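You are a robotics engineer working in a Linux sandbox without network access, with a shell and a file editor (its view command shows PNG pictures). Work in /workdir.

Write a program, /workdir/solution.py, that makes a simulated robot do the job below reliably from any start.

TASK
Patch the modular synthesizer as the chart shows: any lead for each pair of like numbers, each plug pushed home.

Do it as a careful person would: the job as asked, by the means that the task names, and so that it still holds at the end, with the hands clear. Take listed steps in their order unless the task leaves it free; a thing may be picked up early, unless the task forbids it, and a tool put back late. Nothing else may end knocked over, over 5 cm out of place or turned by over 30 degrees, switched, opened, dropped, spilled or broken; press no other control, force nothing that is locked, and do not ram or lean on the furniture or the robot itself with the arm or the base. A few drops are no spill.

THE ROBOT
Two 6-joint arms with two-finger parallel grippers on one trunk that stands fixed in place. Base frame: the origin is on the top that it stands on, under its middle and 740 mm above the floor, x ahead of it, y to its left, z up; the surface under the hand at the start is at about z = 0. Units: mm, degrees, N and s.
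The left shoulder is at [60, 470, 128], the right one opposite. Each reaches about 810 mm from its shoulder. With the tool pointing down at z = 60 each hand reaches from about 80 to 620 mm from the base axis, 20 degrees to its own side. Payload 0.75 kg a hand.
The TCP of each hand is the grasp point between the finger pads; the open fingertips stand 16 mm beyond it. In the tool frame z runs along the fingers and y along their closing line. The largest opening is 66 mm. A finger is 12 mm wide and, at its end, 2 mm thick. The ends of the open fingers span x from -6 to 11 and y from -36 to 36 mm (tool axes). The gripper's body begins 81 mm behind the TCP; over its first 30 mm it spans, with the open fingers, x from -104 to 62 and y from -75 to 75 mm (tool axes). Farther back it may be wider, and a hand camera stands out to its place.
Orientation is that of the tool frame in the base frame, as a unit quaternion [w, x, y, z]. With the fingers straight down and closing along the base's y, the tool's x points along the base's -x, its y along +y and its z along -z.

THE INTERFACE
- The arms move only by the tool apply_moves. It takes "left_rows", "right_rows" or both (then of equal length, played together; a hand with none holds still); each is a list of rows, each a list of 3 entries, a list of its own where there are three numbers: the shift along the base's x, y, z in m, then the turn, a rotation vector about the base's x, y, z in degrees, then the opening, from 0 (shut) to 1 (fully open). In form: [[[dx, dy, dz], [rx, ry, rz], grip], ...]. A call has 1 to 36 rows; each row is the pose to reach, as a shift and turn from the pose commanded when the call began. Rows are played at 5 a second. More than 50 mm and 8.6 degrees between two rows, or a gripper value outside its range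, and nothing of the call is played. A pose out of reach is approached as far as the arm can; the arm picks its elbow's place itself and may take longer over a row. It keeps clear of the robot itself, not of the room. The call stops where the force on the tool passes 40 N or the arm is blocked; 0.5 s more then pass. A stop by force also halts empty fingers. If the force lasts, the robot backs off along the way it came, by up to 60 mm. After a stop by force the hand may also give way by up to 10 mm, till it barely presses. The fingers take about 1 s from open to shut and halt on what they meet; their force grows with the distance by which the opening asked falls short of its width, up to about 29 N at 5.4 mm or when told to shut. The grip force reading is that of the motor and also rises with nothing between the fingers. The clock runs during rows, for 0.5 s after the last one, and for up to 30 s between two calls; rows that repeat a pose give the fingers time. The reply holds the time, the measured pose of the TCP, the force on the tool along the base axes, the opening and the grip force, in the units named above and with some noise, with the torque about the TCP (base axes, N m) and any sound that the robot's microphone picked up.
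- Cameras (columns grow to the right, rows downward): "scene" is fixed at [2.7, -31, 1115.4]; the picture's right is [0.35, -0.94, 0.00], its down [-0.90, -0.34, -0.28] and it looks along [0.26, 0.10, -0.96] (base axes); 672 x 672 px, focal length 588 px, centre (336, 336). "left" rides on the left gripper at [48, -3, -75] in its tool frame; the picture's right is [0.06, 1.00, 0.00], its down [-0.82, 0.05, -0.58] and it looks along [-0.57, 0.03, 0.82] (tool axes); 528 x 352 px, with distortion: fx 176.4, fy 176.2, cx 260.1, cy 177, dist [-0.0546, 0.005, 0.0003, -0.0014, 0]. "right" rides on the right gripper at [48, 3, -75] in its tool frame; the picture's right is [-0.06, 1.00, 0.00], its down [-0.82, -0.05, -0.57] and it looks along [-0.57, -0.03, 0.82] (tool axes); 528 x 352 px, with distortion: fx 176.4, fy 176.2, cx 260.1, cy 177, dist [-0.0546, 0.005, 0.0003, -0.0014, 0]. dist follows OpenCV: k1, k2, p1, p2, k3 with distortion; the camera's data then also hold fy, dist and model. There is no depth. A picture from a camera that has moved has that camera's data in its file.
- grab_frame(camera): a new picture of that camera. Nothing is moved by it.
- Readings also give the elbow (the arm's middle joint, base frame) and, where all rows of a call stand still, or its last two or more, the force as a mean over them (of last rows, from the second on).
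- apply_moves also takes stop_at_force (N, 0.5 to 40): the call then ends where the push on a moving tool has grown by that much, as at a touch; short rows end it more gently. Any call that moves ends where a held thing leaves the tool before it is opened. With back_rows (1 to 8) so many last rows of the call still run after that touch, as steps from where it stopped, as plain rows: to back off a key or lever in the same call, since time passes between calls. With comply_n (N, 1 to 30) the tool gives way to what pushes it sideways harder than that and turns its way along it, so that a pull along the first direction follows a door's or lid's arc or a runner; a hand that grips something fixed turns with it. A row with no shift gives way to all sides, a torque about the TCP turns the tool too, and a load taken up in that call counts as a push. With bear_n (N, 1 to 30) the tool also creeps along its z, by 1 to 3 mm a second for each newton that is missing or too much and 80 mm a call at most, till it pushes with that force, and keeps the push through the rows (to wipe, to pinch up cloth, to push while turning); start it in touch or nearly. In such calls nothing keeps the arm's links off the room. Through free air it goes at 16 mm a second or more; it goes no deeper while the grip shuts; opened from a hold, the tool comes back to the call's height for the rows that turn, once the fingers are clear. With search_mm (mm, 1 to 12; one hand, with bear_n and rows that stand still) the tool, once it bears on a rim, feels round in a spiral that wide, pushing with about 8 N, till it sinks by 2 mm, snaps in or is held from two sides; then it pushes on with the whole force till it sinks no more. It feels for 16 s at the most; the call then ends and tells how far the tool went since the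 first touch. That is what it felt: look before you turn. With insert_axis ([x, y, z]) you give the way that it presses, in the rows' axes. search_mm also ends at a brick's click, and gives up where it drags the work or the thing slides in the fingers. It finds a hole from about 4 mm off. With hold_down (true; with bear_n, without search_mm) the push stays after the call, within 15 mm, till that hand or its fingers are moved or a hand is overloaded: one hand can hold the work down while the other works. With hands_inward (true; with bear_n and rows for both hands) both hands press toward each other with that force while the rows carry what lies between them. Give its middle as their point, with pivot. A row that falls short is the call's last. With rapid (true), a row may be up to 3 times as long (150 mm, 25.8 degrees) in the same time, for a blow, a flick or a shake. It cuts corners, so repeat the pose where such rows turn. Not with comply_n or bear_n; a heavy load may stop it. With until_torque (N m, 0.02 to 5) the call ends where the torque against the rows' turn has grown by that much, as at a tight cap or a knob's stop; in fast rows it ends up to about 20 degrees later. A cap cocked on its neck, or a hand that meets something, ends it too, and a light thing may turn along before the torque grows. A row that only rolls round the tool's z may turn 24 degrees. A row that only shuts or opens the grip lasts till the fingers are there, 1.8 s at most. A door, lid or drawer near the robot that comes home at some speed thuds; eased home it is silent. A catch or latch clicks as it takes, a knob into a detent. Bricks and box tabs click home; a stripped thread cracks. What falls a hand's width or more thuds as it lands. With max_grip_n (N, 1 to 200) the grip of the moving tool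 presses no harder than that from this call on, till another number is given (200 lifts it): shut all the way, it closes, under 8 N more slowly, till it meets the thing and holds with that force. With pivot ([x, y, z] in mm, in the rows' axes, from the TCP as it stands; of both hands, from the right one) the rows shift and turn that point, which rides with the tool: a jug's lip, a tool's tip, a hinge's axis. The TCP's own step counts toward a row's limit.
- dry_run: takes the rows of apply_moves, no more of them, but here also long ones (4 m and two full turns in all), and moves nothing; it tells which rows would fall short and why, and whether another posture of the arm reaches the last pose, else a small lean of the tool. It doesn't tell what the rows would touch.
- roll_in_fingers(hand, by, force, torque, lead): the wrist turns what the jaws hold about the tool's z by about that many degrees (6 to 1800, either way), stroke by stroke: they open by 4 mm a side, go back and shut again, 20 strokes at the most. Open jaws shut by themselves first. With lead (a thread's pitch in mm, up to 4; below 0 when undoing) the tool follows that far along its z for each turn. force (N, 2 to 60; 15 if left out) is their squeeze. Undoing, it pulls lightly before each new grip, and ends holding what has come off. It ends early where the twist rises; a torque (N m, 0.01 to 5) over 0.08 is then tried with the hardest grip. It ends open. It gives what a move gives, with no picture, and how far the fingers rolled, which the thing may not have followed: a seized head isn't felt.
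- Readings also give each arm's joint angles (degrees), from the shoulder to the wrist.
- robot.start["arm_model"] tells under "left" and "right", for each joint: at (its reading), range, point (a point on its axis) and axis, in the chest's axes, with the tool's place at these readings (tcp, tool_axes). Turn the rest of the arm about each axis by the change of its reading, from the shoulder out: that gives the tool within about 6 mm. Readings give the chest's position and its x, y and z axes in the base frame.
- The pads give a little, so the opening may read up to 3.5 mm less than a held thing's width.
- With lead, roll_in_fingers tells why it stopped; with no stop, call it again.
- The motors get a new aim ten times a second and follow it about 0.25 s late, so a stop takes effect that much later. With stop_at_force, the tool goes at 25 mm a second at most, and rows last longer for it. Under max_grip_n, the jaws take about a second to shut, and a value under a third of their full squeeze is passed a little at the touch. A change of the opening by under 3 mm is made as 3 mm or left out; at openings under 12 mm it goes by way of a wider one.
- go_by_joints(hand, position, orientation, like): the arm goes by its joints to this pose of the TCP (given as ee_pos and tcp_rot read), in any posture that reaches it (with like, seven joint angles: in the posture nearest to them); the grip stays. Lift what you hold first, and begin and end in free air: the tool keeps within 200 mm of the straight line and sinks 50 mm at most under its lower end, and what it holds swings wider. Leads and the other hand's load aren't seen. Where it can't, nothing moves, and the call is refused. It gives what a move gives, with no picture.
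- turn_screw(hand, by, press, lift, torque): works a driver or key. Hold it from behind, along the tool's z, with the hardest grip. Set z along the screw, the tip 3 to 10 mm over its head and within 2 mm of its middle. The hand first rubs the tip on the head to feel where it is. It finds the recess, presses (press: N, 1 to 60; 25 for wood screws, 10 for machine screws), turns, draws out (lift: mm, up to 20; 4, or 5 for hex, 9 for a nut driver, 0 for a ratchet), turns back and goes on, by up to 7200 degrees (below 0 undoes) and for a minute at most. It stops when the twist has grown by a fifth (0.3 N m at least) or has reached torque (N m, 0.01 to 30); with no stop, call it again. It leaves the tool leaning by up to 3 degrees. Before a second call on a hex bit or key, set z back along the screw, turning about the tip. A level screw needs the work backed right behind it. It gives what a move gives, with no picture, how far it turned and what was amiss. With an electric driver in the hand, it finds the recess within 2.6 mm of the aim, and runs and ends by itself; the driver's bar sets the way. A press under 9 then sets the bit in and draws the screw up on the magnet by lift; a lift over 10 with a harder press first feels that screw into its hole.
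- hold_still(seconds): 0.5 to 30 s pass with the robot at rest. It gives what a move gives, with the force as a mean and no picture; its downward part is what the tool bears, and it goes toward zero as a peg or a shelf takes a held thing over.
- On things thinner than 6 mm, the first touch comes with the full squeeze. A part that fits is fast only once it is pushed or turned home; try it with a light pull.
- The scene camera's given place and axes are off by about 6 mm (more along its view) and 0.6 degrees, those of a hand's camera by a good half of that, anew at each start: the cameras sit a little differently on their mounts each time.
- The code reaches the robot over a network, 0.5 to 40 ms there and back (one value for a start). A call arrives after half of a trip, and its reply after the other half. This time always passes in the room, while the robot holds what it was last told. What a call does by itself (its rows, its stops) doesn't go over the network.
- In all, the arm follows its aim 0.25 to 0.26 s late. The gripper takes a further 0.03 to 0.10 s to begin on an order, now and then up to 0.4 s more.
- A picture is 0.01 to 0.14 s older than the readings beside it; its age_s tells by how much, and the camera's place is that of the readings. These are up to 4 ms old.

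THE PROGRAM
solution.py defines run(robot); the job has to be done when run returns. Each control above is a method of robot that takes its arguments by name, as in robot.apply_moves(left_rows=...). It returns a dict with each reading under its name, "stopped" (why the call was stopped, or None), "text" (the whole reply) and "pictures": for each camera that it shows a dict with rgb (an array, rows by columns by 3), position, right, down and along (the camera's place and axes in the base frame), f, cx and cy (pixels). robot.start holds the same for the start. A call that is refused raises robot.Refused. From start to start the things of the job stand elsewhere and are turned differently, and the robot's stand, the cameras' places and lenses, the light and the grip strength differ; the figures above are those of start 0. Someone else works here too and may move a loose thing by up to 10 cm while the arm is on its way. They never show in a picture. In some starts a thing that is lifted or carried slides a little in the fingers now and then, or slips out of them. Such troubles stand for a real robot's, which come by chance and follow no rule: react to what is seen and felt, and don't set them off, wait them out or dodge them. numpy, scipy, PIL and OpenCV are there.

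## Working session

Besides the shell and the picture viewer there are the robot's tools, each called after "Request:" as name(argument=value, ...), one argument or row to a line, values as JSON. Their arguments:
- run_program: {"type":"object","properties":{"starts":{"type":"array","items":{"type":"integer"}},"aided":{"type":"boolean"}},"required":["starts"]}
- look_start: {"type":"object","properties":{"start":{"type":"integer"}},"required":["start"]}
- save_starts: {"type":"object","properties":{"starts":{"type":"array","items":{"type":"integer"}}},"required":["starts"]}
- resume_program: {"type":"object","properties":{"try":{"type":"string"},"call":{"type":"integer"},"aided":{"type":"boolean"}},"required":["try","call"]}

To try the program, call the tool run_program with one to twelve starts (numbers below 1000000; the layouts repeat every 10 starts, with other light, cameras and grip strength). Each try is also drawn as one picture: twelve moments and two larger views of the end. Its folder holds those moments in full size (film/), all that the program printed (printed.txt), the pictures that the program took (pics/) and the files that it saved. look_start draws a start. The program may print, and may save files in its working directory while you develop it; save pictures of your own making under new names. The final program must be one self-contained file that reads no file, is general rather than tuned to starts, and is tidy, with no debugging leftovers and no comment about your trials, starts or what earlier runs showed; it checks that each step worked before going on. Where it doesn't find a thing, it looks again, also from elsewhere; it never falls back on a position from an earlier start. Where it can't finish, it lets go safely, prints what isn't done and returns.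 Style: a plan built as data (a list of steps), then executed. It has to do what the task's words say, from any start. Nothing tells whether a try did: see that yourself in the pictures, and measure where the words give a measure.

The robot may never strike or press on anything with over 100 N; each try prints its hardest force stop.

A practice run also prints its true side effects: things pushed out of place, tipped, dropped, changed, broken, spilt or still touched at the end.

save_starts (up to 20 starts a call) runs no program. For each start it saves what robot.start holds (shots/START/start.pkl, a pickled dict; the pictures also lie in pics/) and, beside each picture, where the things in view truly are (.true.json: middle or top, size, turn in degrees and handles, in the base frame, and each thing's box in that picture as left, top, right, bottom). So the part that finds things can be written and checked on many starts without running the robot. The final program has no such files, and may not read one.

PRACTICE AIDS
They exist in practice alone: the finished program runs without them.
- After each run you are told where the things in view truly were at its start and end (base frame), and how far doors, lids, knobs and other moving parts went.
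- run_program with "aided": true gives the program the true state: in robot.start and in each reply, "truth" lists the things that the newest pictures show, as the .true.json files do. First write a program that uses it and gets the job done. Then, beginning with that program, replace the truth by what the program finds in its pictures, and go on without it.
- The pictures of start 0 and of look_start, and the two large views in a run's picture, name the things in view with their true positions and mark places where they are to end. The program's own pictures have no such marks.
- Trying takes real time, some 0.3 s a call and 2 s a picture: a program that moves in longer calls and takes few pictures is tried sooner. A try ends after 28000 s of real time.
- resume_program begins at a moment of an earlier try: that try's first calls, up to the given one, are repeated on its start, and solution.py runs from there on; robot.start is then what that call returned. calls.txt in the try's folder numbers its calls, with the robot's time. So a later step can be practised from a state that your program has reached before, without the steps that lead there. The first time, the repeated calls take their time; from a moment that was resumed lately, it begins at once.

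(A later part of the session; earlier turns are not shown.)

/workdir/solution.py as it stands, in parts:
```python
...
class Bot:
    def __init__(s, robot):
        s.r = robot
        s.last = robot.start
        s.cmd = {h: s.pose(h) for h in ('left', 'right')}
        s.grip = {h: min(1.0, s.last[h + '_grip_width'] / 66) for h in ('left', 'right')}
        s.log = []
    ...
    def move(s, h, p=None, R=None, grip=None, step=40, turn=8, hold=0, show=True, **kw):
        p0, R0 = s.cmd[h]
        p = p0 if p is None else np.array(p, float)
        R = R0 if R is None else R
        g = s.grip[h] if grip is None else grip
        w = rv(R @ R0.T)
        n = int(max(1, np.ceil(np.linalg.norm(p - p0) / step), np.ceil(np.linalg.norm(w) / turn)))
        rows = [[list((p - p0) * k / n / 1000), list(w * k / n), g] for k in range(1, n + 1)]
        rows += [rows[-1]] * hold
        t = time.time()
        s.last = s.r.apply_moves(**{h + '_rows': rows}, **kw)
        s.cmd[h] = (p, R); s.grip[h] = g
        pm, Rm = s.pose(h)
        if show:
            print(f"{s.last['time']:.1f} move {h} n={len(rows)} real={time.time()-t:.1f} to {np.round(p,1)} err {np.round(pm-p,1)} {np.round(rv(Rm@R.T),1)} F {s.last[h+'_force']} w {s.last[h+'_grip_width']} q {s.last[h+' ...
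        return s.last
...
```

```bash
mkdir -p /workdir/src; cd /workdir; cat > src/10_geometry.py <<'EOF'
import copy
import itertools

import cv2
import numpy as np
from scipy import ndimage as ndi
from scipy.optimize import least_squares
from scipy.spatial.transform import Rotation

SIDES = {'left': 1, 'right': -1}
UP = np.array([0.0, 0.0, 1.0])


class Setback(Exception):
    """A step did not work."""


# ---------------------------------------------------------------- geometry

def unit(v):
    v = np.asarray(v, float)
    return v / np.maximum(np.linalg.norm(v, axis=-1, keepdims=True), 1e-9)


def norm(v):
    return np.linalg.norm(v, axis=-1)


def wrap(degrees):
    return (degrees + 180) % 360 - 180


def bearing(v):
    return np.degrees(np.arctan2(v[..., 1], v[..., 0]))


def level(degrees):
    """The level unit vector with that bearing."""
    return spin(2, degrees)[..., 0]


def spin(axis, degrees):
    """Rotation matrices about axis 0, 1 or 2."""
    a = np.radians(degrees)
    i, j = (axis + 1) % 3, (axis + 2) % 3
    m = np.zeros(np.shape(a) + (3, 3))
    m[..., axis, axis] = 1
    m[..., i, i] = m[..., j, j] = np.cos(a)
    m[..., j, i] = np.sin(a)
    m[..., i, j] = -m[..., j, i]
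    return m


def turn(vector):
    return Rotation.from_rotvec(vector, degrees=True).as_matrix()


def turn_vector(matrix):
    return Rotation.from_matrix(matrix).as_rotvec(degrees=True)


def attitude(heading, tilt, bank=0.0):
    """Tool axes: the fingers lean by tilt from straight down toward the heading; the camera is on the other side."""
    return spin(2, heading) @ spin(0, bank) @ spin(1, 180 - np.asarray(tilt))


def angles_of(axes):
    """Heading, tilt and bank of tool axes."""
    heading, bank, pitch = Rotation.from_matrix(axes).as_euler('ZXY', degrees=True)
    return np.array([heading, wrap(180 - pitch), bank])


def grid(xs, ys, z=0.0):
    x, y = np.meshgrid(xs, ys, indexing='ij')
    return np.dstack([x, y, np.full(x.shape, z)])


def peak(score):
    """Place (between the samples) and height of a map's maximum; None if that lies on the border."""
    i, j = np.unravel_index(score.argmax(), score.shape)
    if not (0 < i < score.shape[0] - 1 and 0 < j < score.shape[1] - 1):
        return None
    shift = [0.5 * (a - c) / min(a - 2 * b + c, -1e-9) for a, b, c in (score[i - 1:i + 2, j], score[i, j - 1:j + 2])]
    return np.array([i, j]) + shift, score[i, j]


class Frame:
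    """A place with axes; or a stack of them."""

    def __init__(self, p, axes):
        self.p, self.axes = np.array(p, float), np.array(axes, float)

    def out(self, points):
        return np.asarray(points, float) @ self.axes.T + self.p

    def into(self, points):
        return (np.asarray(points, float) - self.p) @ self.axes

    def __matmul__(self, other):
        return Frame(self.p + self.axes @ other.p, self.axes @ other.axes)

    def inverse(self):
        return Frame(-self.p @ self.axes, self.axes.T)

    def shifted(self, by):
        return Frame(self.p + by, self.axes)


class Picture:
    """A picture with its lens and the place of its camera."""

    def __init__(self, data):
        self.rgb = np.asarray(data['rgb'])
        u, _, vt = np.linalg.svd(np.array([data['right'], data['down'], data['along']], float).T)
        self.frame = Frame(data['position'], u @ vt)
        self.lens = np.array([[data['f'], 0, data['cx']], [0, data.get('fy', data['f']), data['cy']], [0, 0, 1.0]])
        self.dist = np.array(data.get('dist', np.zeros(5)), float)

    def placed(self, frame):
        other = copy.copy(self)
        other.frame = frame
        return other

    def image_of(self, local):
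        """Pixels of points given in the camera's own axes."""
        z = np.maximum(local[..., 2], 1e-3)
        x, y = local[..., 0] / z, local[..., 1] / z
        k1, k2, p1, p2, k3 = self.dist
        r = x * x + y * y
        g = 1 + r * (k1 + r * (k2 + r * k3))
        u = x * g + 2 * p1 * x * y + p2 * (r + 2 * x * x)
        v = y * g + p1 * (r + 2 * y * y) + 2 * p2 * x * y
        return np.stack([u * self.lens[0, 0] + self.lens[0, 2], v * self.lens[1, 1] + self.lens[1, 2]], -1)

    def pixel(self, points):
        return self.image_of(self.frame.into(points))

    def shows(self, points, margin=1):
        uv = self.pixel(points)
        return ((uv > margin) & (uv < np.array(self.rgb.shape[1::-1]) - 1 - margin)).all(-1)

    def ray(self, uv):
        uv = np.asarray(uv, float)
        flat = cv2.undistortPointsIter(uv.reshape(-1, 1, 2), self.lens, self.dist, None, None, (3, 40, 1e-6))[:, 0]
        return unit(np.c_[flat, np.ones(len(flat))] @ self.frame.axes.T).reshape(uv.shape[:-1] + (3,))

    def on_level(self, uv, z):
        d = self.ray(uv)
        return self.frame.p + d * ((z - self.frame.p[2]) / d[..., 2:3])

    def sample(self, points, image=None, how=cv2.INTER_LINEAR):
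        """What the picture, or an image of its size, shows at a two-dimensional array of points."""
        uv = np.clip(self.pixel(points), -1e4, 1e4).astype(np.float32)
        return cv2.remap(self.rgb if image is None else image, uv[..., 0], uv[..., 1], how)
EOF
cat > src/20_arm.py <<'EOF'


# ---------------------------------------------------------------- the arms

FULL_OPENING = 66.0
FRICTION = np.array([0.19, 0.58, 0.43, 0.10, 0.10, 0.25])    # degrees by which each joint trails its command
SAG = np.array([0.0, 0.14, 0.15, 0.45, 0.2, 0.0])            # degrees that each motor gives for each N m
FLEX = np.array([0.0, 0.02, -0.05, -0.17, -0.14, 0.0])       # the same between motor and link
MASSES = (0.8, 0.85, 0.85)                                   # upper arm, forearm and hand, kg
ERROR_SIZES = np.array([3, 1, 1, 5, 4, 4] + [4] * 3 + [0.5] * 3 + [2, 2, 1] + [0.3, 0.3, 0.1], float)


class Model:
    """An arm's kinematics, as its motors tell them and as they truly are.

    errors holds what is found by looking: six joint offsets, and shift and turn of the camera and of the base.
    """

    def __init__(self, start, side):
        model = start['arm_model'][side]
        points = np.array(model['point'], float)
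        self.shoulder = points[1] + np.round(start['chest position'])
        self.sign = float(np.sign(model['axis'][0][2]))
        upper = spin(2, -self.sign * model['at'][0]) @ (points[3] - points[1])
        self.upper = norm(upper)
        self.crank = np.degrees(np.arctan2(upper[0], upper[2])) - model['at'][1]
        self.fore = norm(points[5] - points[3])
        self.hand = norm(model['tcp'] - points[5])
        self.limits = np.delete(np.array(model['range'], float), 2, axis=0).T + [[4], [-4]]
        self.limits[0, 4] = 9.0
        self.errors = np.zeros(len(ERROR_SIZES))
        self.mount = self.forward(np.delete(model['at'], 2)).inverse() @ Picture(start['pictures'][side]).frame

    def links(self, q):
        """Axes after each joint, and the places of elbow, wrist and TCP."""
        axes, now = [], np.eye(3)
        for j, (axis, sign) in enumerate(zip((2, 1, 1, 2, 1, 2), (self.sign, 1, 1, self.sign, 1, self.sign))):
            now = now @ spin(axis, sign * q[..., j])
            axes.append(now)
        elbow = self.shoulder + axes[1] @ spin(1, self.crank)[:, 2] * self.upper
        wrist = elbow + axes[2][..., 2] * self.fore
        return axes, elbow, wrist, wrist + now[..., 2] * self.hand

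    def forward(self, q):
        axes, _, _, tcp = self.links(q)
        return Frame(tcp, axes[-1])

    def load(self, q):
        """The torque of the arm's weight on each joint."""
        axes, elbow, wrist, tcp = self.links(q)
        centres = (0.3 * self.shoulder + 0.7 * elbow, 0.45 * elbow + 0.55 * wrist, 0.48 * wrist + 0.52 * tcp)
        joints = ((1, 0, self.shoulder, axes[1][..., 1]), (2, 1, elbow, axes[2][..., 1]),
                  (3, 2, wrist, self.sign * axes[3][..., 2]), (4, 2, wrist, axes[4][..., 1]))
        torque = np.zeros(q.shape)
        for j, first, at, axis in joints:
            lever = sum(m * (c - at) for m, c in zip(MASSES[first:], centres[first:])) * 9.81e-3
            torque[..., j] = lever[..., 0] * axis[..., 1] - lever[..., 1] * axis[..., 0]
        return torque

    def inverse(self, pose):
        """Joint angles for a pose; not numbers where it is too far."""
        w = pose.p - pose.axes[..., 2] * self.hand - self.shoulder
        d = np.where(norm(w) < 0.985 * (self.upper + self.fore), np.maximum(norm(w), 30), np.nan)
        bend = np.degrees(np.arccos((d * d - self.upper ** 2 - self.fore ** 2) / (2 * self.upper * self.fore)))
        lift = np.degrees(np.arctan2(norm(w[..., :2]), w[..., 2])
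                          - np.arccos((d * d + self.upper ** 2 - self.fore ** 2) / (2 * d * self.upper)))
        m = np.swapaxes(spin(2, bearing(w)) @ spin(1, lift + bend), -1, -2) @ pose.axes
        return np.stack([self.sign * bearing(w), lift - self.crank, bend + self.crank, self.sign * bearing(m[..., 2]),
                         np.degrees(np.arccos(np.clip(m[..., 2, 2], -1, 1))),
                         self.sign * np.degrees(np.arctan2(m[..., 2, 1], -m[..., 2, 0]))], -1)

    def base(self):
        axes, foot = turn(self.errors[15:18]), self.shoulder * [1, 1, 0]
        return Frame(foot + self.errors[12:15] - axes @ foot, axes)

    def true_pose(self, q):
        pose, base = self.forward(q + self.errors[:6] + FLEX * self.load(q)), self.base()
        return Frame(base.out(pose.p), base.axes @ pose.axes)

    def joints_for(self, pose):
        """The readings at which the tool truly has that pose."""
        base = self.base()
        q = self.inverse(Frame(base.into(pose.p), base.axes.T @ pose.axes)) - self.errors[:6]
        return q - FLEX * self.load(q)

    def camera(self):
        """The camera in the tool's frame."""
        return Frame(self.mount.p + self.errors[6:9], turn(self.errors[9:12]) @ self.mount.axes)

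    def allows(self, q):
        return bool(((q > self.limits[0]) & (q < self.limits[1])).all())


class Arm:
    """Moves one arm to true poses, making up for the sag and the friction of its joints."""

    def __init__(self, robot, side):
        self.robot, self.side, self.sense = robot, side, SIDES[side]
        self.model = Model(robot.start, side)
        self.read(robot.start)
        self.command = self.q - SAG * self.model.load(self.q)
        self.opening = self.width

    def read(self, reply):
        """Take in a reply; the finely read TCP sharpens the coarsely read joint angles."""
        self.reply = reply
        q = np.delete(np.array(reply[self.side + '_joint angles'], float), 2)
        places = self.model.forward(q + np.vstack([np.zeros(6), 0.01 * np.eye(6)])).p
        slope = (places[1:] - places[0]) / 0.01
        self.q = q + slope @ np.linalg.solve(slope.T @ slope + np.eye(3), reply[self.side + '_ee_pos'] - places[0])
        self.width = float(reply[self.side + '_grip_width'])
        self.force = np.array(reply.get(self.side + '_mean force', reply[self.side + '_force']), float)

    @property
    def pose(self):
        return self.model.true_pose(self.q)

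    def rows(self, commands):
        now, then = self.model.forward(self.command), self.model.forward(np.array(commands))
        grip = float(np.clip(self.opening / FULL_OPENING, 0, 1))
        turns = turn_vector(then.axes @ now.axes.T)
        return {self.side + '_rows': [[((p - now.p) / 1000).tolist(), w.tolist(), grip] for p, w in zip(then.p, turns)]}

    def play(self, commands, free=True, **options):
        """Play joint commands. In free air, the lag that results also tells where the command truly lies."""
        self.read(self.robot.apply_moves(**self.rows(commands), **options))
        rest = self.q - SAG * self.model.load(self.q)
        self.command = np.array(commands[-1])
        trace('play', self, len(commands), self.command - rest, options)    #DEV
        if self.reply['stopped']:
            self.command = rest
        elif free:
            self.command = rest + np.clip(self.command - rest, -1.2 * FRICTION, 1.2 * FRICTION)
        return self.reply['stopped']

    def aim(self, q, came_from):
        """The command under which the joints, coming from there, stop at q."""
        lag = self.command - self.q + SAG * self.model.load(self.q)
        way = np.clip((q - came_from) / 0.04, -1, 1)
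        ahead = np.where(lag * way > 0.7 * FRICTION * np.abs(way), lag, FRICTION * np.sign(way))
        return q - SAG * self.model.load(q) + lag + (ahead - lag) * np.abs(way)

    def route(self, stations, pace=1.0, start=None):
        """Joint angles, row by row, through stations (x, y, z, heading, tilt, bank); None if the arm can't."""
        here = self.station() if start is None else start
        points = [here]
        for there in stations:
            d = np.asarray(there, float) - points[-1]
            count = int(np.ceil(max(norm(d[:3]) / 36, norm(d[3:]) / 7, 1e-3) / pace))
            points += list(np.linspace(points[-1], there, count + 1)[1:])
        points = np.array(points)
        q = self.model.joints_for(Frame(points[:, :3], attitude(*points[:, 3:].T)))
        return q if self.model.allows(q[1:]) and np.abs(np.diff(q, axis=0)).max() < 35 else None

    def station(self, pose=None):
        """A pose as a station. Headings are counted within half a turn of the way that the arm points."""
        pose = self.pose if pose is None else pose
        angles = angles_of(pose.axes)
        outward = bearing(pose.p - pose.axes[:, 2] * self.model.hand - self.model.shoulder)
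        return np.r_[pose.p, outward + wrap(angles[0] - outward), angles[1:]]

    def go(self, *stations, pace=1.0, rest=0):
        """Travel through stations in free air."""
        q = self.route(stations, pace)
        if q is None:
            raise Setback(f'the {self.side} arm does not reach')
        commands = list(self.aim(q[1:], q[:-1]))
        commands += commands[-1:] * rest
        for k in range(0, len(commands), 36):
            part = commands[k:k + 36]
            if self.play(part) or norm(self.model.forward(part[-1]).p - self.model.forward(self.q).p) > 35:
                raise Setback(f'the {self.side} arm was held up')

    def settle(self, pose, within=0.5, tries=5, point=(0, 0, 10)):
        """Creep up on a pose nearby, till that point of the tool is where it should be."""
        for _ in range(tries):
            if norm(self.pose.out(point) - pose.out(point)) < within:
                break
            self.play([self.aim(self.model.joints_for(pose), self.q)] * 2)
        trace('settled', self, self.pose.out(point) - pose.out(point), turn_vector(self.pose.axes @ pose.axes.T))    #DEV

    def grip(self, opening, **options):
        self.opening = opening
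        self.play([self.command], free=False, **options)

    def look(self):
        """A new picture from this hand, placed where the camera truly is."""
        picture = Picture(self.robot.grab_frame(camera=self.side)['pictures'][self.side])
        picture.q, picture.side, picture.width = self.q, self.side, self.width
        picture.raw = picture.frame    #DEV
        picture.frame = self.pose @ self.model.camera()
        keep(picture, self)    #DEV
        return picture
EOF
cat > src/30_panel.py <<'EOF'


# ---------------------------------------------------------------- the synthesizer

# The panel's frame lies on its face, amid the jacks: x toward the knobs, y to the left.
COLUMNS = 10
JACK_PITCH, ROW_PITCH = 32.0, 40.0
JACKS = np.array([[x, ((COLUMNS - 1) / 2 - i) * JACK_PITCH, 0]
                  for x in (ROW_PITCH / 2, -ROW_PITCH / 2) for i in range(COLUMNS)])
CASE_FRONT, CASE_BACK, CASE_HALF_WIDTH, CASE_HEIGHT = -50.0, 102.0, 173.0, 52.0
KNOB_ROW = 64.0
MODULE_COLOURS = np.array([[205, 170, 40], [120, 180, 140], [215, 135, 85], [125, 160, 210], [200, 195, 200]], float)


def disc_filter(step):
    """Answers to the dark disc round a jack."""
    t = np.arange(-9, 9.01, step)
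    r = np.hypot(*np.meshgrid(t, t))
    disc, around = (r > 3.5) & (r < 6.3), (r > 6.7) & (r < 9)
    return (around / around.sum() - disc / disc.sum()).astype(np.float32)


def find_jacks(picture, height):
    """Find the grid of jacks anywhere in a picture: their indices and pixels, or None."""
    plane = grid(np.arange(60, 520.0), np.arange(-340, 340.0), height)
    image = picture.sample(plane)
    score = cv2.filter2D(np.log(image.max(2).astype(np.float32) + 30), -1, disc_filter(1))
    score[ndi.minimum_filter(image.max(2), 17) == 0] = 0
    spots = np.argwhere((score == ndi.maximum_filter(score, 15)) & (score > 0.2))
    spots = spots[np.argsort(-score[tuple(spots.T)])[:45]]
    flat, layout = spots @ [1, 1j], JACKS[:, :2] @ [1, 1j]
    smooth = cv2.blur(image, (7, 7)) + 1.0
    wanted = np.repeat(MODULE_COLOURS / MODULE_COLOURS.sum(1, keepdims=True), 2, axis=0)
    design = np.c_[JACKS[:, :2], np.ones(len(JACKS))]
    probes = (np.array([-42, -6, 36, KNOB_ROW, 80])[:, None] + ROW_PITCH / 2) / ROW_PITCH
    best, found, seen = 16.0, None, set()
    for a, b in itertools.permutations(flat, 2):
        scale = (b - a) / (1j * JACK_PITCH)
        if not (0.8 < abs(scale) < 1.2 and abs(np.angle(scale)) < 1.0):
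            continue
        for anchor in layout:
            guess = a + (layout - anchor) * scale
            for _ in range(3):
                gaps = np.abs(guess[:, None] - flat)
                hit, nearest = gaps.min(1) < 7, gaps.argmin(1)
                if min(hit[:COLUMNS].sum(), hit[COLUMNS:].sum()) < 2:
                    break
                guess = design @ np.linalg.lstsq(design[hit], flat[nearest[hit]], rcond=None)[0]
            else:
                key = tuple(np.where(hit, nearest, -1))
                if key in seen:
                    continue
                seen.add(key)
                at = guess[COLUMNS:] + (guess[:COLUMNS] - guess[COLUMNS:]) * probes
                colour = smooth[np.clip(at.real.astype(int), 0, plane.shape[0] - 1),
                                np.clip(at.imag.astype(int), 0, plane.shape[1] - 1)]
                value = colour.max(2)
                like = np.exp(-(norm(colour / colour.sum(2, keepdims=True) - wanted) / 0.08) ** 2) * (value > 50)
                merit = (hit * np.tile(like[1], 2)).sum() + like[[0, 2, 4]].sum() + ((value[3] < 0.6 * value[2]) * like[2]).sum()
                if merit > best:
                    best, found = merit, (np.flatnonzero(hit), picture.pixel(plane[tuple(spots[nearest[hit]].T)]))
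    return found


def measure_jacks(picture, panel, reach, among=range(len(JACKS))):
    """Indices and exact pixels of the free jacks that lie within reach of where they are expected."""
    step, disc = 0.25, disc_filter(0.25)
    offsets = np.arange(-reach - 9, reach + 9.01, step)
    value = picture.rgb.max(2).astype(np.float32)
    indices, pixels = [], []
    for k in among:
        sight = panel.out(JACKS[k]) - picture.frame.p
        if -sight[2] / (sight @ sight) < 0.0018 or not picture.shows(panel.out(JACKS[k] + grid([-7, 7], [-7, 7]))).all():
            continue
        patch = picture.sample(panel.out(JACKS[k] + grid(offsets, offsets)), value, cv2.INTER_CUBIC)
        bright = np.percentile(patch, 90) + 1
        top = peak(cv2.matchTemplate(patch, disc, cv2.TM_CCORR) / bright)
        if top is None or top[1] < 0.25:
            continue
        i, j = np.round(top[0]).astype(int)
        if np.percentile(patch[i:i + len(disc), j:j + len(disc)][disc > 0], 5) > 0.4 * bright:
            indices.append(k)
            pixels.append(picture.pixel(panel.out(JACKS[k] + np.r_[top[0] * step - reach, 0])))
    return np.array(indices, int), np.array(pixels).reshape(-1, 2)


def resect(picture, points, pixels, stiffness=0.01):
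    """The picture, placed so that those points fall on those pixels."""
    def moved(x):
        return picture.placed(Frame(picture.frame.p + x[:3], turn(x[3:]) @ picture.frame.axes))

    fit = least_squares(lambda x: np.r_[(moved(x).pixel(points) - pixels).ravel(), x * stiffness],
                        np.zeros(6), loss='soft_l1', f_scale=0.5)
    return moved(fit.x)


def sharpen(picture, panel, indices, pixels):
    """From some roughly found jacks to all that can be measured exactly; None if they don't fit the grid."""
    for reach in (5, 2, None):
        if len(indices) < 5 or np.ptp(JACKS[indices, 0]) == 0:
            return None
        picture = resect(picture, panel.out(JACKS[indices]), pixels)
        if reach:
            indices, pixels = measure_jacks(picture, panel, reach)
    good = norm(picture.pixel(panel.out(JACKS[indices])) - pixels) < 0.5
    return (indices[good], pixels[good]) if good.sum() >= max(5, 0.7 * len(good)) else None


def level_fit(local, world):
    """The level frame that best takes the local points to the others."""
    a, b = local - local.mean(0), world - world.mean(0)
    axes = spin(2, np.degrees(np.angle(np.sum((b[:, :2] @ [1, 1j]) * (a[:, :2] @ [1, -1j])))))
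    return Frame(world.mean(0) - axes @ local.mean(0), axes)


def adjust(models, panel, sightings):
    """Fit both arms' errors and the panel's place to all sightings (picture, indices, pixels) of the jacks.

    Returns the panel and each sighting's misfit in pixels.
    """
    size = len(ERROR_SIZES)

    def misfits(x):
        frame, result = Frame(x[:3], spin(2, x[3])), [None] * len(sightings)
        for k, (side, model) in enumerate(models.items()):
            model.errors = x[4 + k * size:4 + (k + 1) * size].copy()
            own = [n for n, s in enumerate(sightings) if s[0].side == side]
            if own:
                cameras = model.true_pose(np.array([sightings[n][0].q for n in own])) @ model.camera()
                for n, p, axes in zip(own, cameras.p, cameras.axes):
                    picture, indices, pixels = sightings[n]
                    result[n] = picture.image_of((frame.out(JACKS[indices]) - p) @ axes) - pixels
        return frame, result

    def residuals(x):
        off = np.concatenate(misfits(x)[1])
        return np.r_[(off / (1 + norm(off)[:, None] ** 2) ** 0.25).ravel(),
                     x[4:] / np.tile(ERROR_SIZES, len(models)), (x[2] - CASE_HEIGHT) / 15]

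    start = np.concatenate([panel.p, [bearing(panel.axes[:, 0])]] + [model.errors for model in models.values()])
    frame, result = misfits(least_squares(residuals, start, method='lm', ftol=1e-3).x)
    return frame, np.array([norm(off).mean() for off in result])
EOF
cat > src/05_dev.py <<'EOF'
import pickle, time, sys
_T = {'log': [], 'pics': [], 'notes': {}, 't0': time.time()}
def _fmt(a):
    import numpy as np
    if hasattr(a, 'side') and hasattr(a, 'reply'):
        return f"{a.side} t={a.reply['time']:.1f} at {np.round(a.station(),1).tolist()} F {a.force.tolist()} w {a.width}"
    if isinstance(a, np.ndarray): return str(np.round(a, 2).tolist())
    if isinstance(a, (float, np.floating)): return f'{a:.2f}'
    return str(a)
def trace(*a):
    line = ' '.join(_fmt(x) for x in a)
    if a[0] == 'play':
        _T['calls'] = _T.get('calls', 0) + 1
        extra = [l for l in a[1].reply['text'].split('\n') if not l.startswith(('left_', 'right_', 'chest', 'time')) and 'joints allow' not in l]
        line = f"  #{_T['calls']} " + line + (' !! ' + ' | '.join(extra) if extra else '')
    _T['log'].append(line)
def keep(picture, arm):
    import copy
    _T['calls'] = _T.get('calls', 0) + 1
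    picture.n = len(_T['pics'])
    _T['pics'].append(dict(rgb=picture.rgb, lens=picture.lens, dist=picture.dist, p=picture.frame.p, axes=picture.frame.axes, q=picture.q, side=picture.side,
        width=picture.width, raw=(picture.raw.p, picture.raw.axes), tool=(arm.pose.p, arm.pose.axes), who=sys._getframe(2).f_code.co_name, call=_T['calls'], truth=getattr(arm.robot, 'truth', None)))
    _T['log'].append(f"  #{_T['calls']} pic {picture.n} {picture.side} {_T['pics'][-1]['who']}")
def note(k, v):
    _T['notes'].setdefault(k, []).append(v)
def dump():
    import cv2
    open('trace.txt', 'w').write('\n'.join(_T['log']) + '\n')
    pics = [dict(p, rgb=cv2.imencode('.png', p['rgb'])[1]) for p in _T['pics']]
    pickle.dump(dict(pics=pics, notes=_T['notes']), open('log.pkl', 'wb'))
EOF
cat > dev/p4.py <<'EOF'

def survey(arms):
    models={s:a.model for s,a in arms.items()}
    for a in arms.values():
        a.go([250,a.sense*330,230,0,0,0])
    panel=None; sightings=[]
    for a in arms.values():
        s=a.sense
        a.go([300,s*60,165,0,-10,0],rest=2)
        pic=a.look(); f=find_jacks(pic,48)
        if panel is None: panel=level_fit(JACKS[f[0]],pic.on_level(f[1],48))
        sightings.append((pic,)+sharpen(pic,panel,*f)); panel,m=adjust(models,panel,sightings)
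        yaw=bearing(panel.axes[:,0])
        for x,y,z,head,tilt in [(70,110,70,0,-25),(20,60,60,-30,0),(0,20,90,-80,5),(20,40,75,-50,45),(20,110,75,-25,45),(0,90,100,-70,30),(20,120,130,0,0),(20,150,90,50,-30),(0,150,80,90,-40),(0,170,140,80,-20)]:
            st=np.r_[panel.out([x,s*y,z]),s*head,tilt,0]
            if a.route([st]) is None: trace('skip',st); continue
            a.go(st,rest=2); pic=a.look()
            t=time.time()
            f=sharpen(pic,panel,*measure_jacks(pic,panel,12))
            if f is None: trace('none'); continue
            pre=norm(pic.pixel(panel.out(JACKS[f[0]]))-f[1]).mean()
            sightings.append((pic,)+f); panel,m=adjust(models,panel,sightings)
            trace('calib',len(f[0]),pre,m,panel.p,time.time()-t)
        a.go([250,s*330,230,0,0,0])
    for a in arms.values(): trace('errors',a.model.errors)
    note('calib',dict(errors={s:m.errors for s,m in models.items()},panel=(panel.p,panel.axes)))
    return panel
def run(robot):
    try:
        arms={s:Arm(robot,s) for s in SIDES}
        panel=survey(arms)
        a=arms['left']; rng=np.random.default_rng(0)
        st=np.r_[panel.out([20,40,75]),-40,45,0]; a.go(st)
        for k in range(8):
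            a.settle(Frame(st[:3]+rng.normal(size=3)*1.5,attitude(*st[3:])),within=.3,tries=6)
        for a in arms.values():
            for w in (66,40,20,10,0):
                a.grip(w); a.look()
    finally: dump()
EOF
cat src/05_dev.py src/[123]*.py dev/p4.py > solution.py
```

```text
(no output)
```

Request:
run_program(
  starts=[0,21],
)

```text
start 0: the program crashed; ended at 1 s after 1 calls; force stops 0; side effects: none; picture: runs/005_start0/film.png
truly, at the start (base frame, mm): red patch lead middle [206.0, 391.0, 4.0]; red plug middle [173.0, 282.0, 5.0], turned 168.0 degrees; red plug middle [206.0, 285.0, 5.0], turned 167.0 degrees; orange patch lead middle [245.0, 397.0, 2.0]; orange plug middle [247.0, 290.0, 5.0], turned 39.0 degrees; orange plug middle [277.0, 289.0, 5.0], turned -178.0 degrees; yellow patch lead middle [315.0, 416.0, 2.0]; yellow plug middle [311.0, 306.0, 5.0], turned 21.0 degrees; yellow plug middle [343.0, 310.0, 5.0], turned 36.0 degrees; green patch lead middle [374.0, 411.0, 2.0]; green plug middle [371.0, 301.0, 5.0], turned 160.0 degrees; green plug middle [404.0, 305.0, 5.0], turned 172.0 degrees; blue patch lead middle [512.0, 447.0, 2.0]; blue plug middle [474.0, 344.0, 5.0], turned 74.0 degrees; blue plug middle [507.0, 337.0, 5.0], turned 14.0 degrees; purple patch lead middle [209.0, -331.0, 2.0]
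truly, at the end (base frame, mm): red patch lead middle [206.0, 391.0, 4.0]; red plug middle [173.0, 282.0, 5.0], turned 168.0 degrees; red plug middle [206.0, 285.0, 5.0], turned 167.0 degrees; orange patch lead middle [245.0, 397.0, 2.0]; orange plug middle [247.0, 290.0, 5.0], turned 39.0 degrees; orange plug middle [277.0, 289.0, 5.0], turned -178.0 degrees; yellow patch lead middle [315.0, 416.0, 2.0]; yellow plug middle [311.0, 306.0, 5.0], turned 21.0 degrees; yellow plug middle [343.0, 310.0, 5.0], turned 36.0 degrees; green patch lead middle [374.0, 411.0, 2.0]; green plug middle [371.0, 301.0, 5.0], turned 160.0 degrees; green plug middle [404.0, 305.0, 5.0], turned 172.0 degrees; blue patch lead middle [512.0, 447.0, 2.0]; blue plug middle [474.0, 344.0, 5.0], turned 74.0 degrees; blue plug middle [507.0, 337.0, 5.0], turned 14.0 degrees; purple patch lead middle [209.0, -331.0, 2.0]
Traceback (most recent call last):
  File "solution.py", line 550, in run
    panel=survey(arms)
  File "solution.py", line 524, in survey
    a.go([250,a.sense*330,230,0,0,0])
    ~~~~^^^^^^^^^^^^^^^^^^^^^^^^^^^^^
  File "solution.py", line 350, in go
    raise Setback(f'the {self.side} arm does not reach')
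<run_path>.Setback: the right arm does not reach

start 21: the program crashed; ended at 119 s after 114 calls; force stops 0; side effects: none; picture: runs/005_start21/film.png
truly, at the start (base frame, mm): red patch lead middle [284.0, 354.0, -5.0]; red plug middle [252.0, 249.0, -2.0], turned 145.0 degrees; red plug middle [285.0, 244.0, -2.0], turned 15.0 degrees; orange patch lead middle [352.0, 374.0, -5.0]; orange plug middle [327.0, 266.0, -2.0], turned 10.0 degrees; orange plug middle [360.0, 264.0, -2.0], turned 25.0 degrees; yellow patch lead middle [398.0, 331.0, -5.0]; yellow plug middle [390.0, 221.0, -2.0], turned 19.0 degrees; yellow plug middle [423.0, 223.0, -2.0], turned 34.0 degrees; green patch lead middle [485.0, 343.0, -5.0]; green plug middle [462.0, 235.0, -2.0], turned 155.0 degrees; green plug middle [495.0, 233.0, -2.0], turned 158.0 degrees; blue patch lead middle [601.0, 336.0, -5.0]; blue plug middle [573.0, 230.0, -2.0], turned 80.0 degrees; blue plug middle [605.0, 226.0, -2.0], turned 19.0 degrees; purple patch lead middle [261.0, -398.0, -3.0]
truly, at the end (base frame, mm): red patch lead middle [284.0, 354.0, -5.0]; red plug middle [252.0, 249.0, -2.0], turned 145.0 degrees; red plug middle [285.0, 244.0, -2.0], turned 15.0 degrees; orange patch lead middle [352.0, 374.0, -5.0]; orange plug middle [327.0, 266.0, -2.0], turned 10.0 degrees; orange plug middle [360.0, 264.0, -2.0], turned 25.0 degrees; yellow patch lead middle [398.0, 331.0, -5.0]; yellow plug middle [390.0, 221.0, -2.0], turned 19.0 degrees; yellow plug middle [423.0, 223.0, -2.0], turned 34.0 degrees; green patch lead middle [485.0, 343.0, -5.0]; green plug middle [462.0, 235.0, -2.0], turned 155.0 degrees; green plug middle [495.0, 233.0, -2.0], turned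 158.0 degrees; blue patch lead middle [601.0, 336.0, -5.0]; blue plug middle [573.0, 230.0, -2.0], turned 80.0 degrees; blue plug middle [605.0, 226.0, -2.0], turned 19.0 degrees; purple patch lead middle [261.0, -398.0, -3.0]
Traceback (most recent call last):
  File "solution.py", line 558, in run
    finally: dump()
             ~~~~^^
  File "solution.py", line 30, in dump
    pickle.dump(dict(pics=pics, notes=_T['notes']), open('log.pkl', 'wb'))
    ~~~~~~~~~~~^^^^^^^^^^^^^^^^^^^^^^^^^^^^^^^^^^^^^^^^^^^^^^^^^^^^^^^^^^^
AttributeError: Can't get local object 'Robot.__getattr__.<locals>.call'
```

```bash
cd /workdir; python3 - <<'EOF'
s=open('src/20_arm.py').read()
s=s.replace("0.985 * (self.upper + self.fore)","self.upper + self.fore")
s=s.replace("        self.limits[0, 4] = 9.0\n","        self.limits[0, [2, 4]] = self.crank + 18, 9.0    # neither elbow nor wrist quite straight\n")
s=s.replace("""    def allows(self, q):
        return bool(((q > self.limits[0]) & (q < self.limits[1])).all())
""","""    def allows(self, q):
        \"\"\"Whether a path of joint angles stays within the limits, or at least gets no further beyond them.\"\"\"
        low, high = np.fmin(self.limits[0], q[0] - 1), np.fmax(self.limits[1], q[0] + 1)
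        return bool(((q > low) & (q < high)).all())
""")
s=s.replace("self.model.allows(q[1:])","self.model.allows(q)")
open('src/20_arm.py','w').write(s)
s=open('src/05_dev.py').read()
s=s.replace("truth=getattr(arm.robot, 'truth', None)","truth=_T.get('truth')")
open('src/05_dev.py','w').write(s)
s=open('src/20_arm.py').read()
s=s.replace("""        picture = Picture(self.robot.grab_frame(camera=self.side)['pictures'][self.side])
""","""        reply = self.robot.grab_frame(camera=self.side)
        _T['truth'] = reply.get('truth')    #DEV
        picture = Picture(reply['pictures'][self.side])
""")
open('src/20_arm.py','w').write(s)
EOF
cat src/05_dev.py src/[123]*.py dev/p4.py > solution.py; grep -v "play\|pic" runs/005_start21/trace.txt | sed 's/\[0\.[^]]*\] \[/[/' | cut -c1-200; grep -B7 settled runs/005_start21/trace.txt | head -24 | cut -c1-170
```

```text
calib 14 0.73 [242.38, -6.06, 48.95] 0.13
calib 14 3.07 [244.8, -4.85, 50.61] 0.18
calib 15 1.50 [244.82, -6.13, 47.02] 0.15
calib 10 0.81 [244.89, -6.23, 46.55] 0.12
none
calib 11 0.21 [244.86, -6.22, 46.78] 0.13
calib 14 0.60 [244.67, -6.17, 46.67] 0.15
calib 10 0.25 [244.63, -6.41, 46.6] 0.11
calib 13 0.61 [244.81, -6.08, 46.88] 0.13
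calib 8 0.31 [244.84, -6.05, 46.76] 0.11
calib 16 1.31 [253.04, -3.15, 46.44] 0.24
calib 9 1.67 [254.94, -2.26, 46.33] 0.25
calib 16 2.20 [253.2, -2.53, 46.22] 0.27
calib 9 0.72 [253.11, -2.78, 46.57] 0.19
calib 8 1.95 [252.63, -2.61, 45.86] 0.19
calib 11 1.42 [253.02, -2.05, 44.35] 0.21
calib 18 0.36 [253.24, -1.92, 44.23] 0.20
calib 14 0.65 [253.3, -1.81, 44.25] 0.19
calib 13 1.28 [253.13, -1.57, 44.49] 0.23
calib 9 0.21 [253.13, -1.55, 44.51] 0.18
errors [-0.99, -0.31, -0.2, 2.73, -1.65, -0.28, -4.99, 0.41, 1.57, -0.01, -0.54, 0.0, 0.04, 1.1, -0.41, -0.07, 0.21, 0.0]
errors [0.33, 0.07, 0.18, -0.89, -3.45, 2.11, -3.49, 3.28, 2.17, -0.1, -0.13, -0.01, -0.04, -1.1, 0.44, -0.07, -0.15, 0.0]
settled left t=72.5 at [283.0, 30.9, 120.1, -40.0, 44.9, -0.2] F [-0.2, 0.3, -1.4] w 66.1 [-0.55, -0.41, -0.36] [-0.08, 0.18, 0.01]
settled left t=75.2 at [283.5, 30.5, 120.0, -39.9, 44.9, 0.0] F [1.4, -5.1, -2.0] w 66.1 [0.06, 0.06, 0.08]
settled left t=81.0 at [286.4, 32.0, 120.0, -40.2, 45.3, 0.4] F [0.9, -3.3, -1.9] w 66.1 [1.18, -0.86, 1.53] [0.09, -0.44, -0.25]
settled left t=86.6 at [280.6, 30.3, 118.9, -40.1, 44.9, -0.2] F [-2.0, 3.8, -0.1] w 66.1 [-0.8, -0.27, -0.63] [-0.07, 0.16, -0.07]
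settled left t=92.2 at [279.6, 31.3, 117.6, -40.1, 44.9, 0.0] F [-2.4, 3.3, 0.4] w 66.1 [-0.23, 0.15, -0.09] [0.08, 0.08, -0.1]
settled left t=97.7 at [283.2, 31.4, 119.6, -39.9, 44.9, 0.2] F [-0.3, 4.4, -0.2] w 66.1 [1.05, 0.77, 0.56] [0.23, -0.08, 0.09]
settled left t=103.3 at [283.7, 32.5, 119.0, -40.1, 45.0, -0.1] F [2.5, -3.3, -0.9] w 66.1 [-0.27, -0.56, -0.31] [-0.07, 0.09, -0.09]
settled left t=109.3 at [285.4, 30.4, 119.1, -40.2, 44.9, 0.1] F [-1.2, 4.6, 0.2] w 66.1 [0.15, 0.04, -0.16]
  #49 play left t=66.9 at [283.5, 33.6, 119.6, -39.4, 44.6, -0.1] F [-0.2, 3.2, 0.6] w 66.1 9 [0.25, 0.76, -0.42, -1.04, -0.68, 0.62] {}
  #50 play left t=67.8 at [284.6, 29.9, 120.4, -40.2, 45.5, 0.3] F [-0.2, 2.8, 1.2] w 66.1 2 [0.21, 0.46, -0.37, 1.14, 0.12, -0.56] {}
  #51 play left t=68.8 at [282.9, 31.5, 119.4, -40.2, 45.0, -0.1] F [1.0, -4.4, -1.6] w 66.1 2 [0.05, -0.57, 0.17, 0.38, 0.43, -0.56] {}
  #52 play left t=69.7 at [282.4, 31.5, 119.5, -39.9, 44.6, -0.3] F [-0.3, 1.0, -2.6] w 66.1 2 [0.01, -0.22, -0.47, -0.62, 0.16, 0.04] {}
  #53 play left t=70.6 at [283.5, 31.0, 121.2, -39.8, 44.8, -0.1] F [0.0, 0.9, -0.9] w 66.1 2 [-0.09, -0.19, -0.19, -0.66, -0.23, 0.59] {}
  #54 play left t=71.5 at [284.4, 31.1, 120.9, -40.2, 45.4, 0.3] F [0.9, -4.1, -0.4] w 66.1 2 [-0.16, -0.44, 0.33, 0.85, 0.02, -0.26] {}
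  #55 play left t=72.5 at [283.0, 30.9, 120.1, -40.0, 44.9, -0.2] F [-0.2, 0.3, -1.4] w 66.1 2 [-0.09, -0.49, -0.4, -0.11, 0.17, -0.22] {}
settled left t=72.5 at [283.0, 30.9, 120.1, -40.0, 44.9, -0.2] F [-0.2, 0.3, -1.4] w 66.1 [-0.55, -0.41, -0.36] [-0.08, 0.18, 0.01]
  #56 play left t=73.4 at [284.1, 30.6, 119.7, -39.9, 45.2, -0.0] F [-1.1, 3.3, 0.7] w 66.1 2 [0.01, 0.52, -0.49, 0.49, 0.26, -0.41] {}
  #57 play left t=74.3 at [284.0, 31.5, 120.0, -39.4, 44.8, -0.2] F [0.6, -1.8, -2.2] w 66.1 2 [0.17, -0.62, -0.32, -0.28, -0.35, -0.46] {}
  #58 play left t=75.2 at [283.5, 30.5, 120.0, -39.9, 44.9, 0.0] F [1.4, -5.1, -2.0] w 66.1 2 [0.15, -0.68, 0.55, -0.32, -0.25, -0.16] {}
settled left t=75.2 at [283.5, 30.5, 120.0, -39.9, 44.9, 0.0] F [1.4, -5.1, -2.0] w 66.1 [0.0, -0.17, -0.09] [0.06, 0.06, 0.08]
  #59 play left t=76.2 at [282.2, 32.5, 117.8, -40.4, 44.8, -0.3] F [1.0, -5.0, -0.5] w 66.1 2 [-0.39, -0.52, 0.25, -0.62, 0.21, 0.61] {}
  #60 play left t=77.1 at [285.5, 32.5, 118.5, -40.2, 45.2, 0.1] F [-0.5, 4.3, 1.0] w 66.1 2 [-0.24, 0.53, -0.47, 0.38, 0.26, 0.06] {}
  #61 play left t=78.0 at [286.1, 33.3, 118.3, -39.8, 45.0, 0.2] F [0.4, 0.2, -1.6] w 66.1 2 [-0.22, -0.65, -0.4, 0.33, -0.13, -0.49] {}
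  #62 play left t=79.2 at [284.7, 33.8, 117.8, -40.1, 45.0, -0.1] F [0.6, -4.0, -1.6] w 66.1 2 [-0.1, -0.51, 0.08, 0.32, 0.12, -0.54] {}
  #63 play left t=80.1 at [285.1, 33.3, 117.6, -39.7, 44.9, -0.2] F [-0.5, 3.6, -0.7] w 66.1 2 [-0.02, 0.53, -0.48, 0.02, 0.06, -0.54] {}
  #64 play left t=81.0 at [286.4, 32.0, 120.0, -40.2, 45.3, 0.4] F [0.9, -3.3, -1.9] w 66.1 2 [-0.02, -0.62, -0.24, 0.21, -0.18, -0.04] {}
settled left t=81.0 at [286.4, 32.0, 120.0, -40.2, 45.3, 0.4] F [0.9, -3.3, -1.9] w 66.1 [1.18, -0.86, 1.53] [0.09, -0.44, -0.25]
  #65 play left t=82.0 at [282.2, 31.1, 120.3, -40.0, 44.9, -0.0] F [-0.5, 1.6, -1.0] w 66.1 2 [0.35, 0.19, -0.37, -0.3, 0.07, 0.73] {}
  #66 play left t=82.9 at [280.7, 31.5, 118.7, -40.0, 44.8, -0.1] F [0.0, -0.4, 1.8] w 66.1 2 [0.26, 0.69, 0.17, -0.34, 0.1, 0.38] {}
  #67 play left t=83.8 at [281.4, 31.0, 118.2, -39.8, 45.0, 0.1] F [-0.7, 4.0, 0.2] w 66.1 2 [0.18, 0.58, -0.55, 0.25, 0.04, -0.22] {}
  #68 play left t=84.7 at [281.2, 29.7, 120.2, -40.1, 44.9, -0.0] F [-0.7, -0.1, -3.0] w 66.1 2 [-0.19, -0.63, -0.27, -0.39, -0.16, 0.37] {}
  #69 play left t=85.7 at [281.2, 30.2, 119.9, -40.2, 45.3, -0.1] F [0.9, -5.1, -0.3] w 66.1 2 [-0.18, -0.54, 0.25, 0.35, 0.25, -0.12] {}
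```

Request:
run_program(
  starts=[0],
)

```text
start 0: the program ran to its end; ended at 118 s after 114 calls; force stops 0; side effects: none; picture: runs/006_start0/film.png
truly, at the start (base frame, mm): red patch lead middle [206.0, 391.0, 4.0]; red plug middle [173.0, 282.0, 5.0], turned 168.0 degrees; red plug middle [206.0, 285.0, 5.0], turned 167.0 degrees; orange patch lead middle [245.0, 397.0, 2.0]; orange plug middle [247.0, 290.0, 5.0], turned 39.0 degrees; orange plug middle [277.0, 289.0, 5.0], turned -178.0 degrees; yellow patch lead middle [315.0, 416.0, 2.0]; yellow plug middle [311.0, 306.0, 5.0], turned 21.0 degrees; yellow plug middle [343.0, 310.0, 5.0], turned 36.0 degrees; green patch lead middle [374.0, 411.0, 2.0]; green plug middle [371.0, 301.0, 5.0], turned 160.0 degrees; green plug middle [404.0, 305.0, 5.0], turned 172.0 degrees; blue patch lead middle [512.0, 447.0, 2.0]; blue plug middle [474.0, 344.0, 5.0], turned 74.0 degrees; blue plug middle [507.0, 337.0, 5.0], turned 14.0 degrees; purple patch lead middle [209.0, -331.0, 2.0]
truly, at the end (base frame, mm): red patch lead middle [206.0, 391.0, 4.0]; red plug middle [206.0, 285.0, 5.0], turned 167.0 degrees; orange patch lead middle [245.0, 397.0, 2.0]; orange plug middle [247.0, 290.0, 5.0], turned 39.0 degrees; orange plug middle [277.0, 289.0, 5.0], turned -178.0 degrees; yellow patch lead middle [315.0, 416.0, 2.0]; yellow plug middle [311.0, 306.0, 5.0], turned 21.0 degrees; yellow plug middle [343.0, 310.0, 5.0], turned 36.0 degrees; green patch lead middle [374.0, 411.0, 2.0]; green plug middle [371.0, 301.0, 5.0], turned 160.0 degrees; green plug middle [404.0, 305.0, 5.0], turned 172.0 degrees; blue patch lead middle [512.0, 447.0, 2.0]; blue plug middle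 [474.0, 344.0, 5.0], turned 74.0 degrees; blue plug middle [507.0, 337.0, 5.0], turned 14.0 degrees; purple patch lead middle [209.0, -331.0, 2.0]; purple plug middle [199.0, -221.0, 5.0], turned 6.0 degrees
```

```bash
cd /workdir; cat > dev/p5.py <<'EOF'

def run(robot):
    try:
        arms={s:Arm(robot,s) for s in SIDES}
        arms['right'].go([250,-330,230,0,0,0])
        a=arms['left']
        a.go([260,60,130,-40,45,0])
        c0=a.command.copy(); q0=a.q.copy()
        def step(d,n=1):
            a.play([c0+d]*n,free=False); trace('S',d,a.q-q0,a.reply['time'])
        for i in range(5): step(0)
        for d in np.r_[np.arange(.2,1.41,.2),np.arange(1.2,-1.01,-.2)]: step(d)
        for i in range(3): step(-1)
        for i in range(6): step(1)
        for i in range(4): step(-1,3)
        for i in range(3):
            a.read(robot.hold_still(seconds=1)); trace('S hold',a.q-q0)
        for i in range(2): step(-1,1)
    finally: dump()
EOF
cat src/05_dev.py src/[123]*.py dev/p5.py > solution.py
```

```text
(no output)
```

Request:
run_program(
  starts=[0],
)

```text
start 0: the program ran to its end; ended at 40 s after 44 calls; force stops 0; side effects: none; picture: runs/007_start0/film.png
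truly, at the start (base frame, mm): red patch lead middle [206.0, 391.0, 4.0]; red plug middle [173.0, 282.0, 5.0], turned 168.0 degrees; red plug middle [206.0, 285.0, 5.0], turned 167.0 degrees; orange patch lead middle [245.0, 397.0, 2.0]; orange plug middle [247.0, 290.0, 5.0], turned 39.0 degrees; orange plug middle [277.0, 289.0, 5.0], turned -178.0 degrees; yellow patch lead middle [315.0, 416.0, 2.0]; yellow plug middle [311.0, 306.0, 5.0], turned 21.0 degrees; yellow plug middle [343.0, 310.0, 5.0], turned 36.0 degrees; green patch lead middle [374.0, 411.0, 2.0]; green plug middle [371.0, 301.0, 5.0], turned 160.0 degrees; green plug middle [404.0, 305.0, 5.0], turned 172.0 degrees; blue patch lead middle [512.0, 447.0, 2.0]; blue plug middle [474.0, 344.0, 5.0], turned 74.0 degrees; blue plug middle [507.0, 337.0, 5.0], turned 14.0 degrees; purple patch lead middle [209.0, -331.0, 2.0]
truly, at the end (base frame, mm): red patch lead middle [206.0, 391.0, 4.0]; red plug middle [173.0, 282.0, 5.0], turned 168.0 degrees; red plug middle [206.0, 285.0, 5.0], turned 167.0 degrees; orange patch lead middle [245.0, 397.0, 2.0]; orange plug middle [247.0, 290.0, 5.0], turned 39.0 degrees; orange plug middle [277.0, 289.0, 5.0], turned -178.0 degrees; yellow patch lead middle [315.0, 416.0, 2.0]; yellow plug middle [311.0, 306.0, 5.0], turned 21.0 degrees; yellow plug middle [343.0, 310.0, 5.0], turned 36.0 degrees; green patch lead middle [374.0, 411.0, 2.0]; green plug middle [371.0, 301.0, 5.0], turned 160.0 degrees; green plug middle [404.0, 305.0, 5.0], turned 172.0 degrees; blue patch lead middle [512.0, 447.0, 2.0]; blue plug middle [474.0, 344.0, 5.0], turned 74.0 degrees; blue plug middle [507.0, 337.0, 5.0], turned 14.0 degrees; purple patch lead middle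 [209.0, -331.0, 2.0]
```

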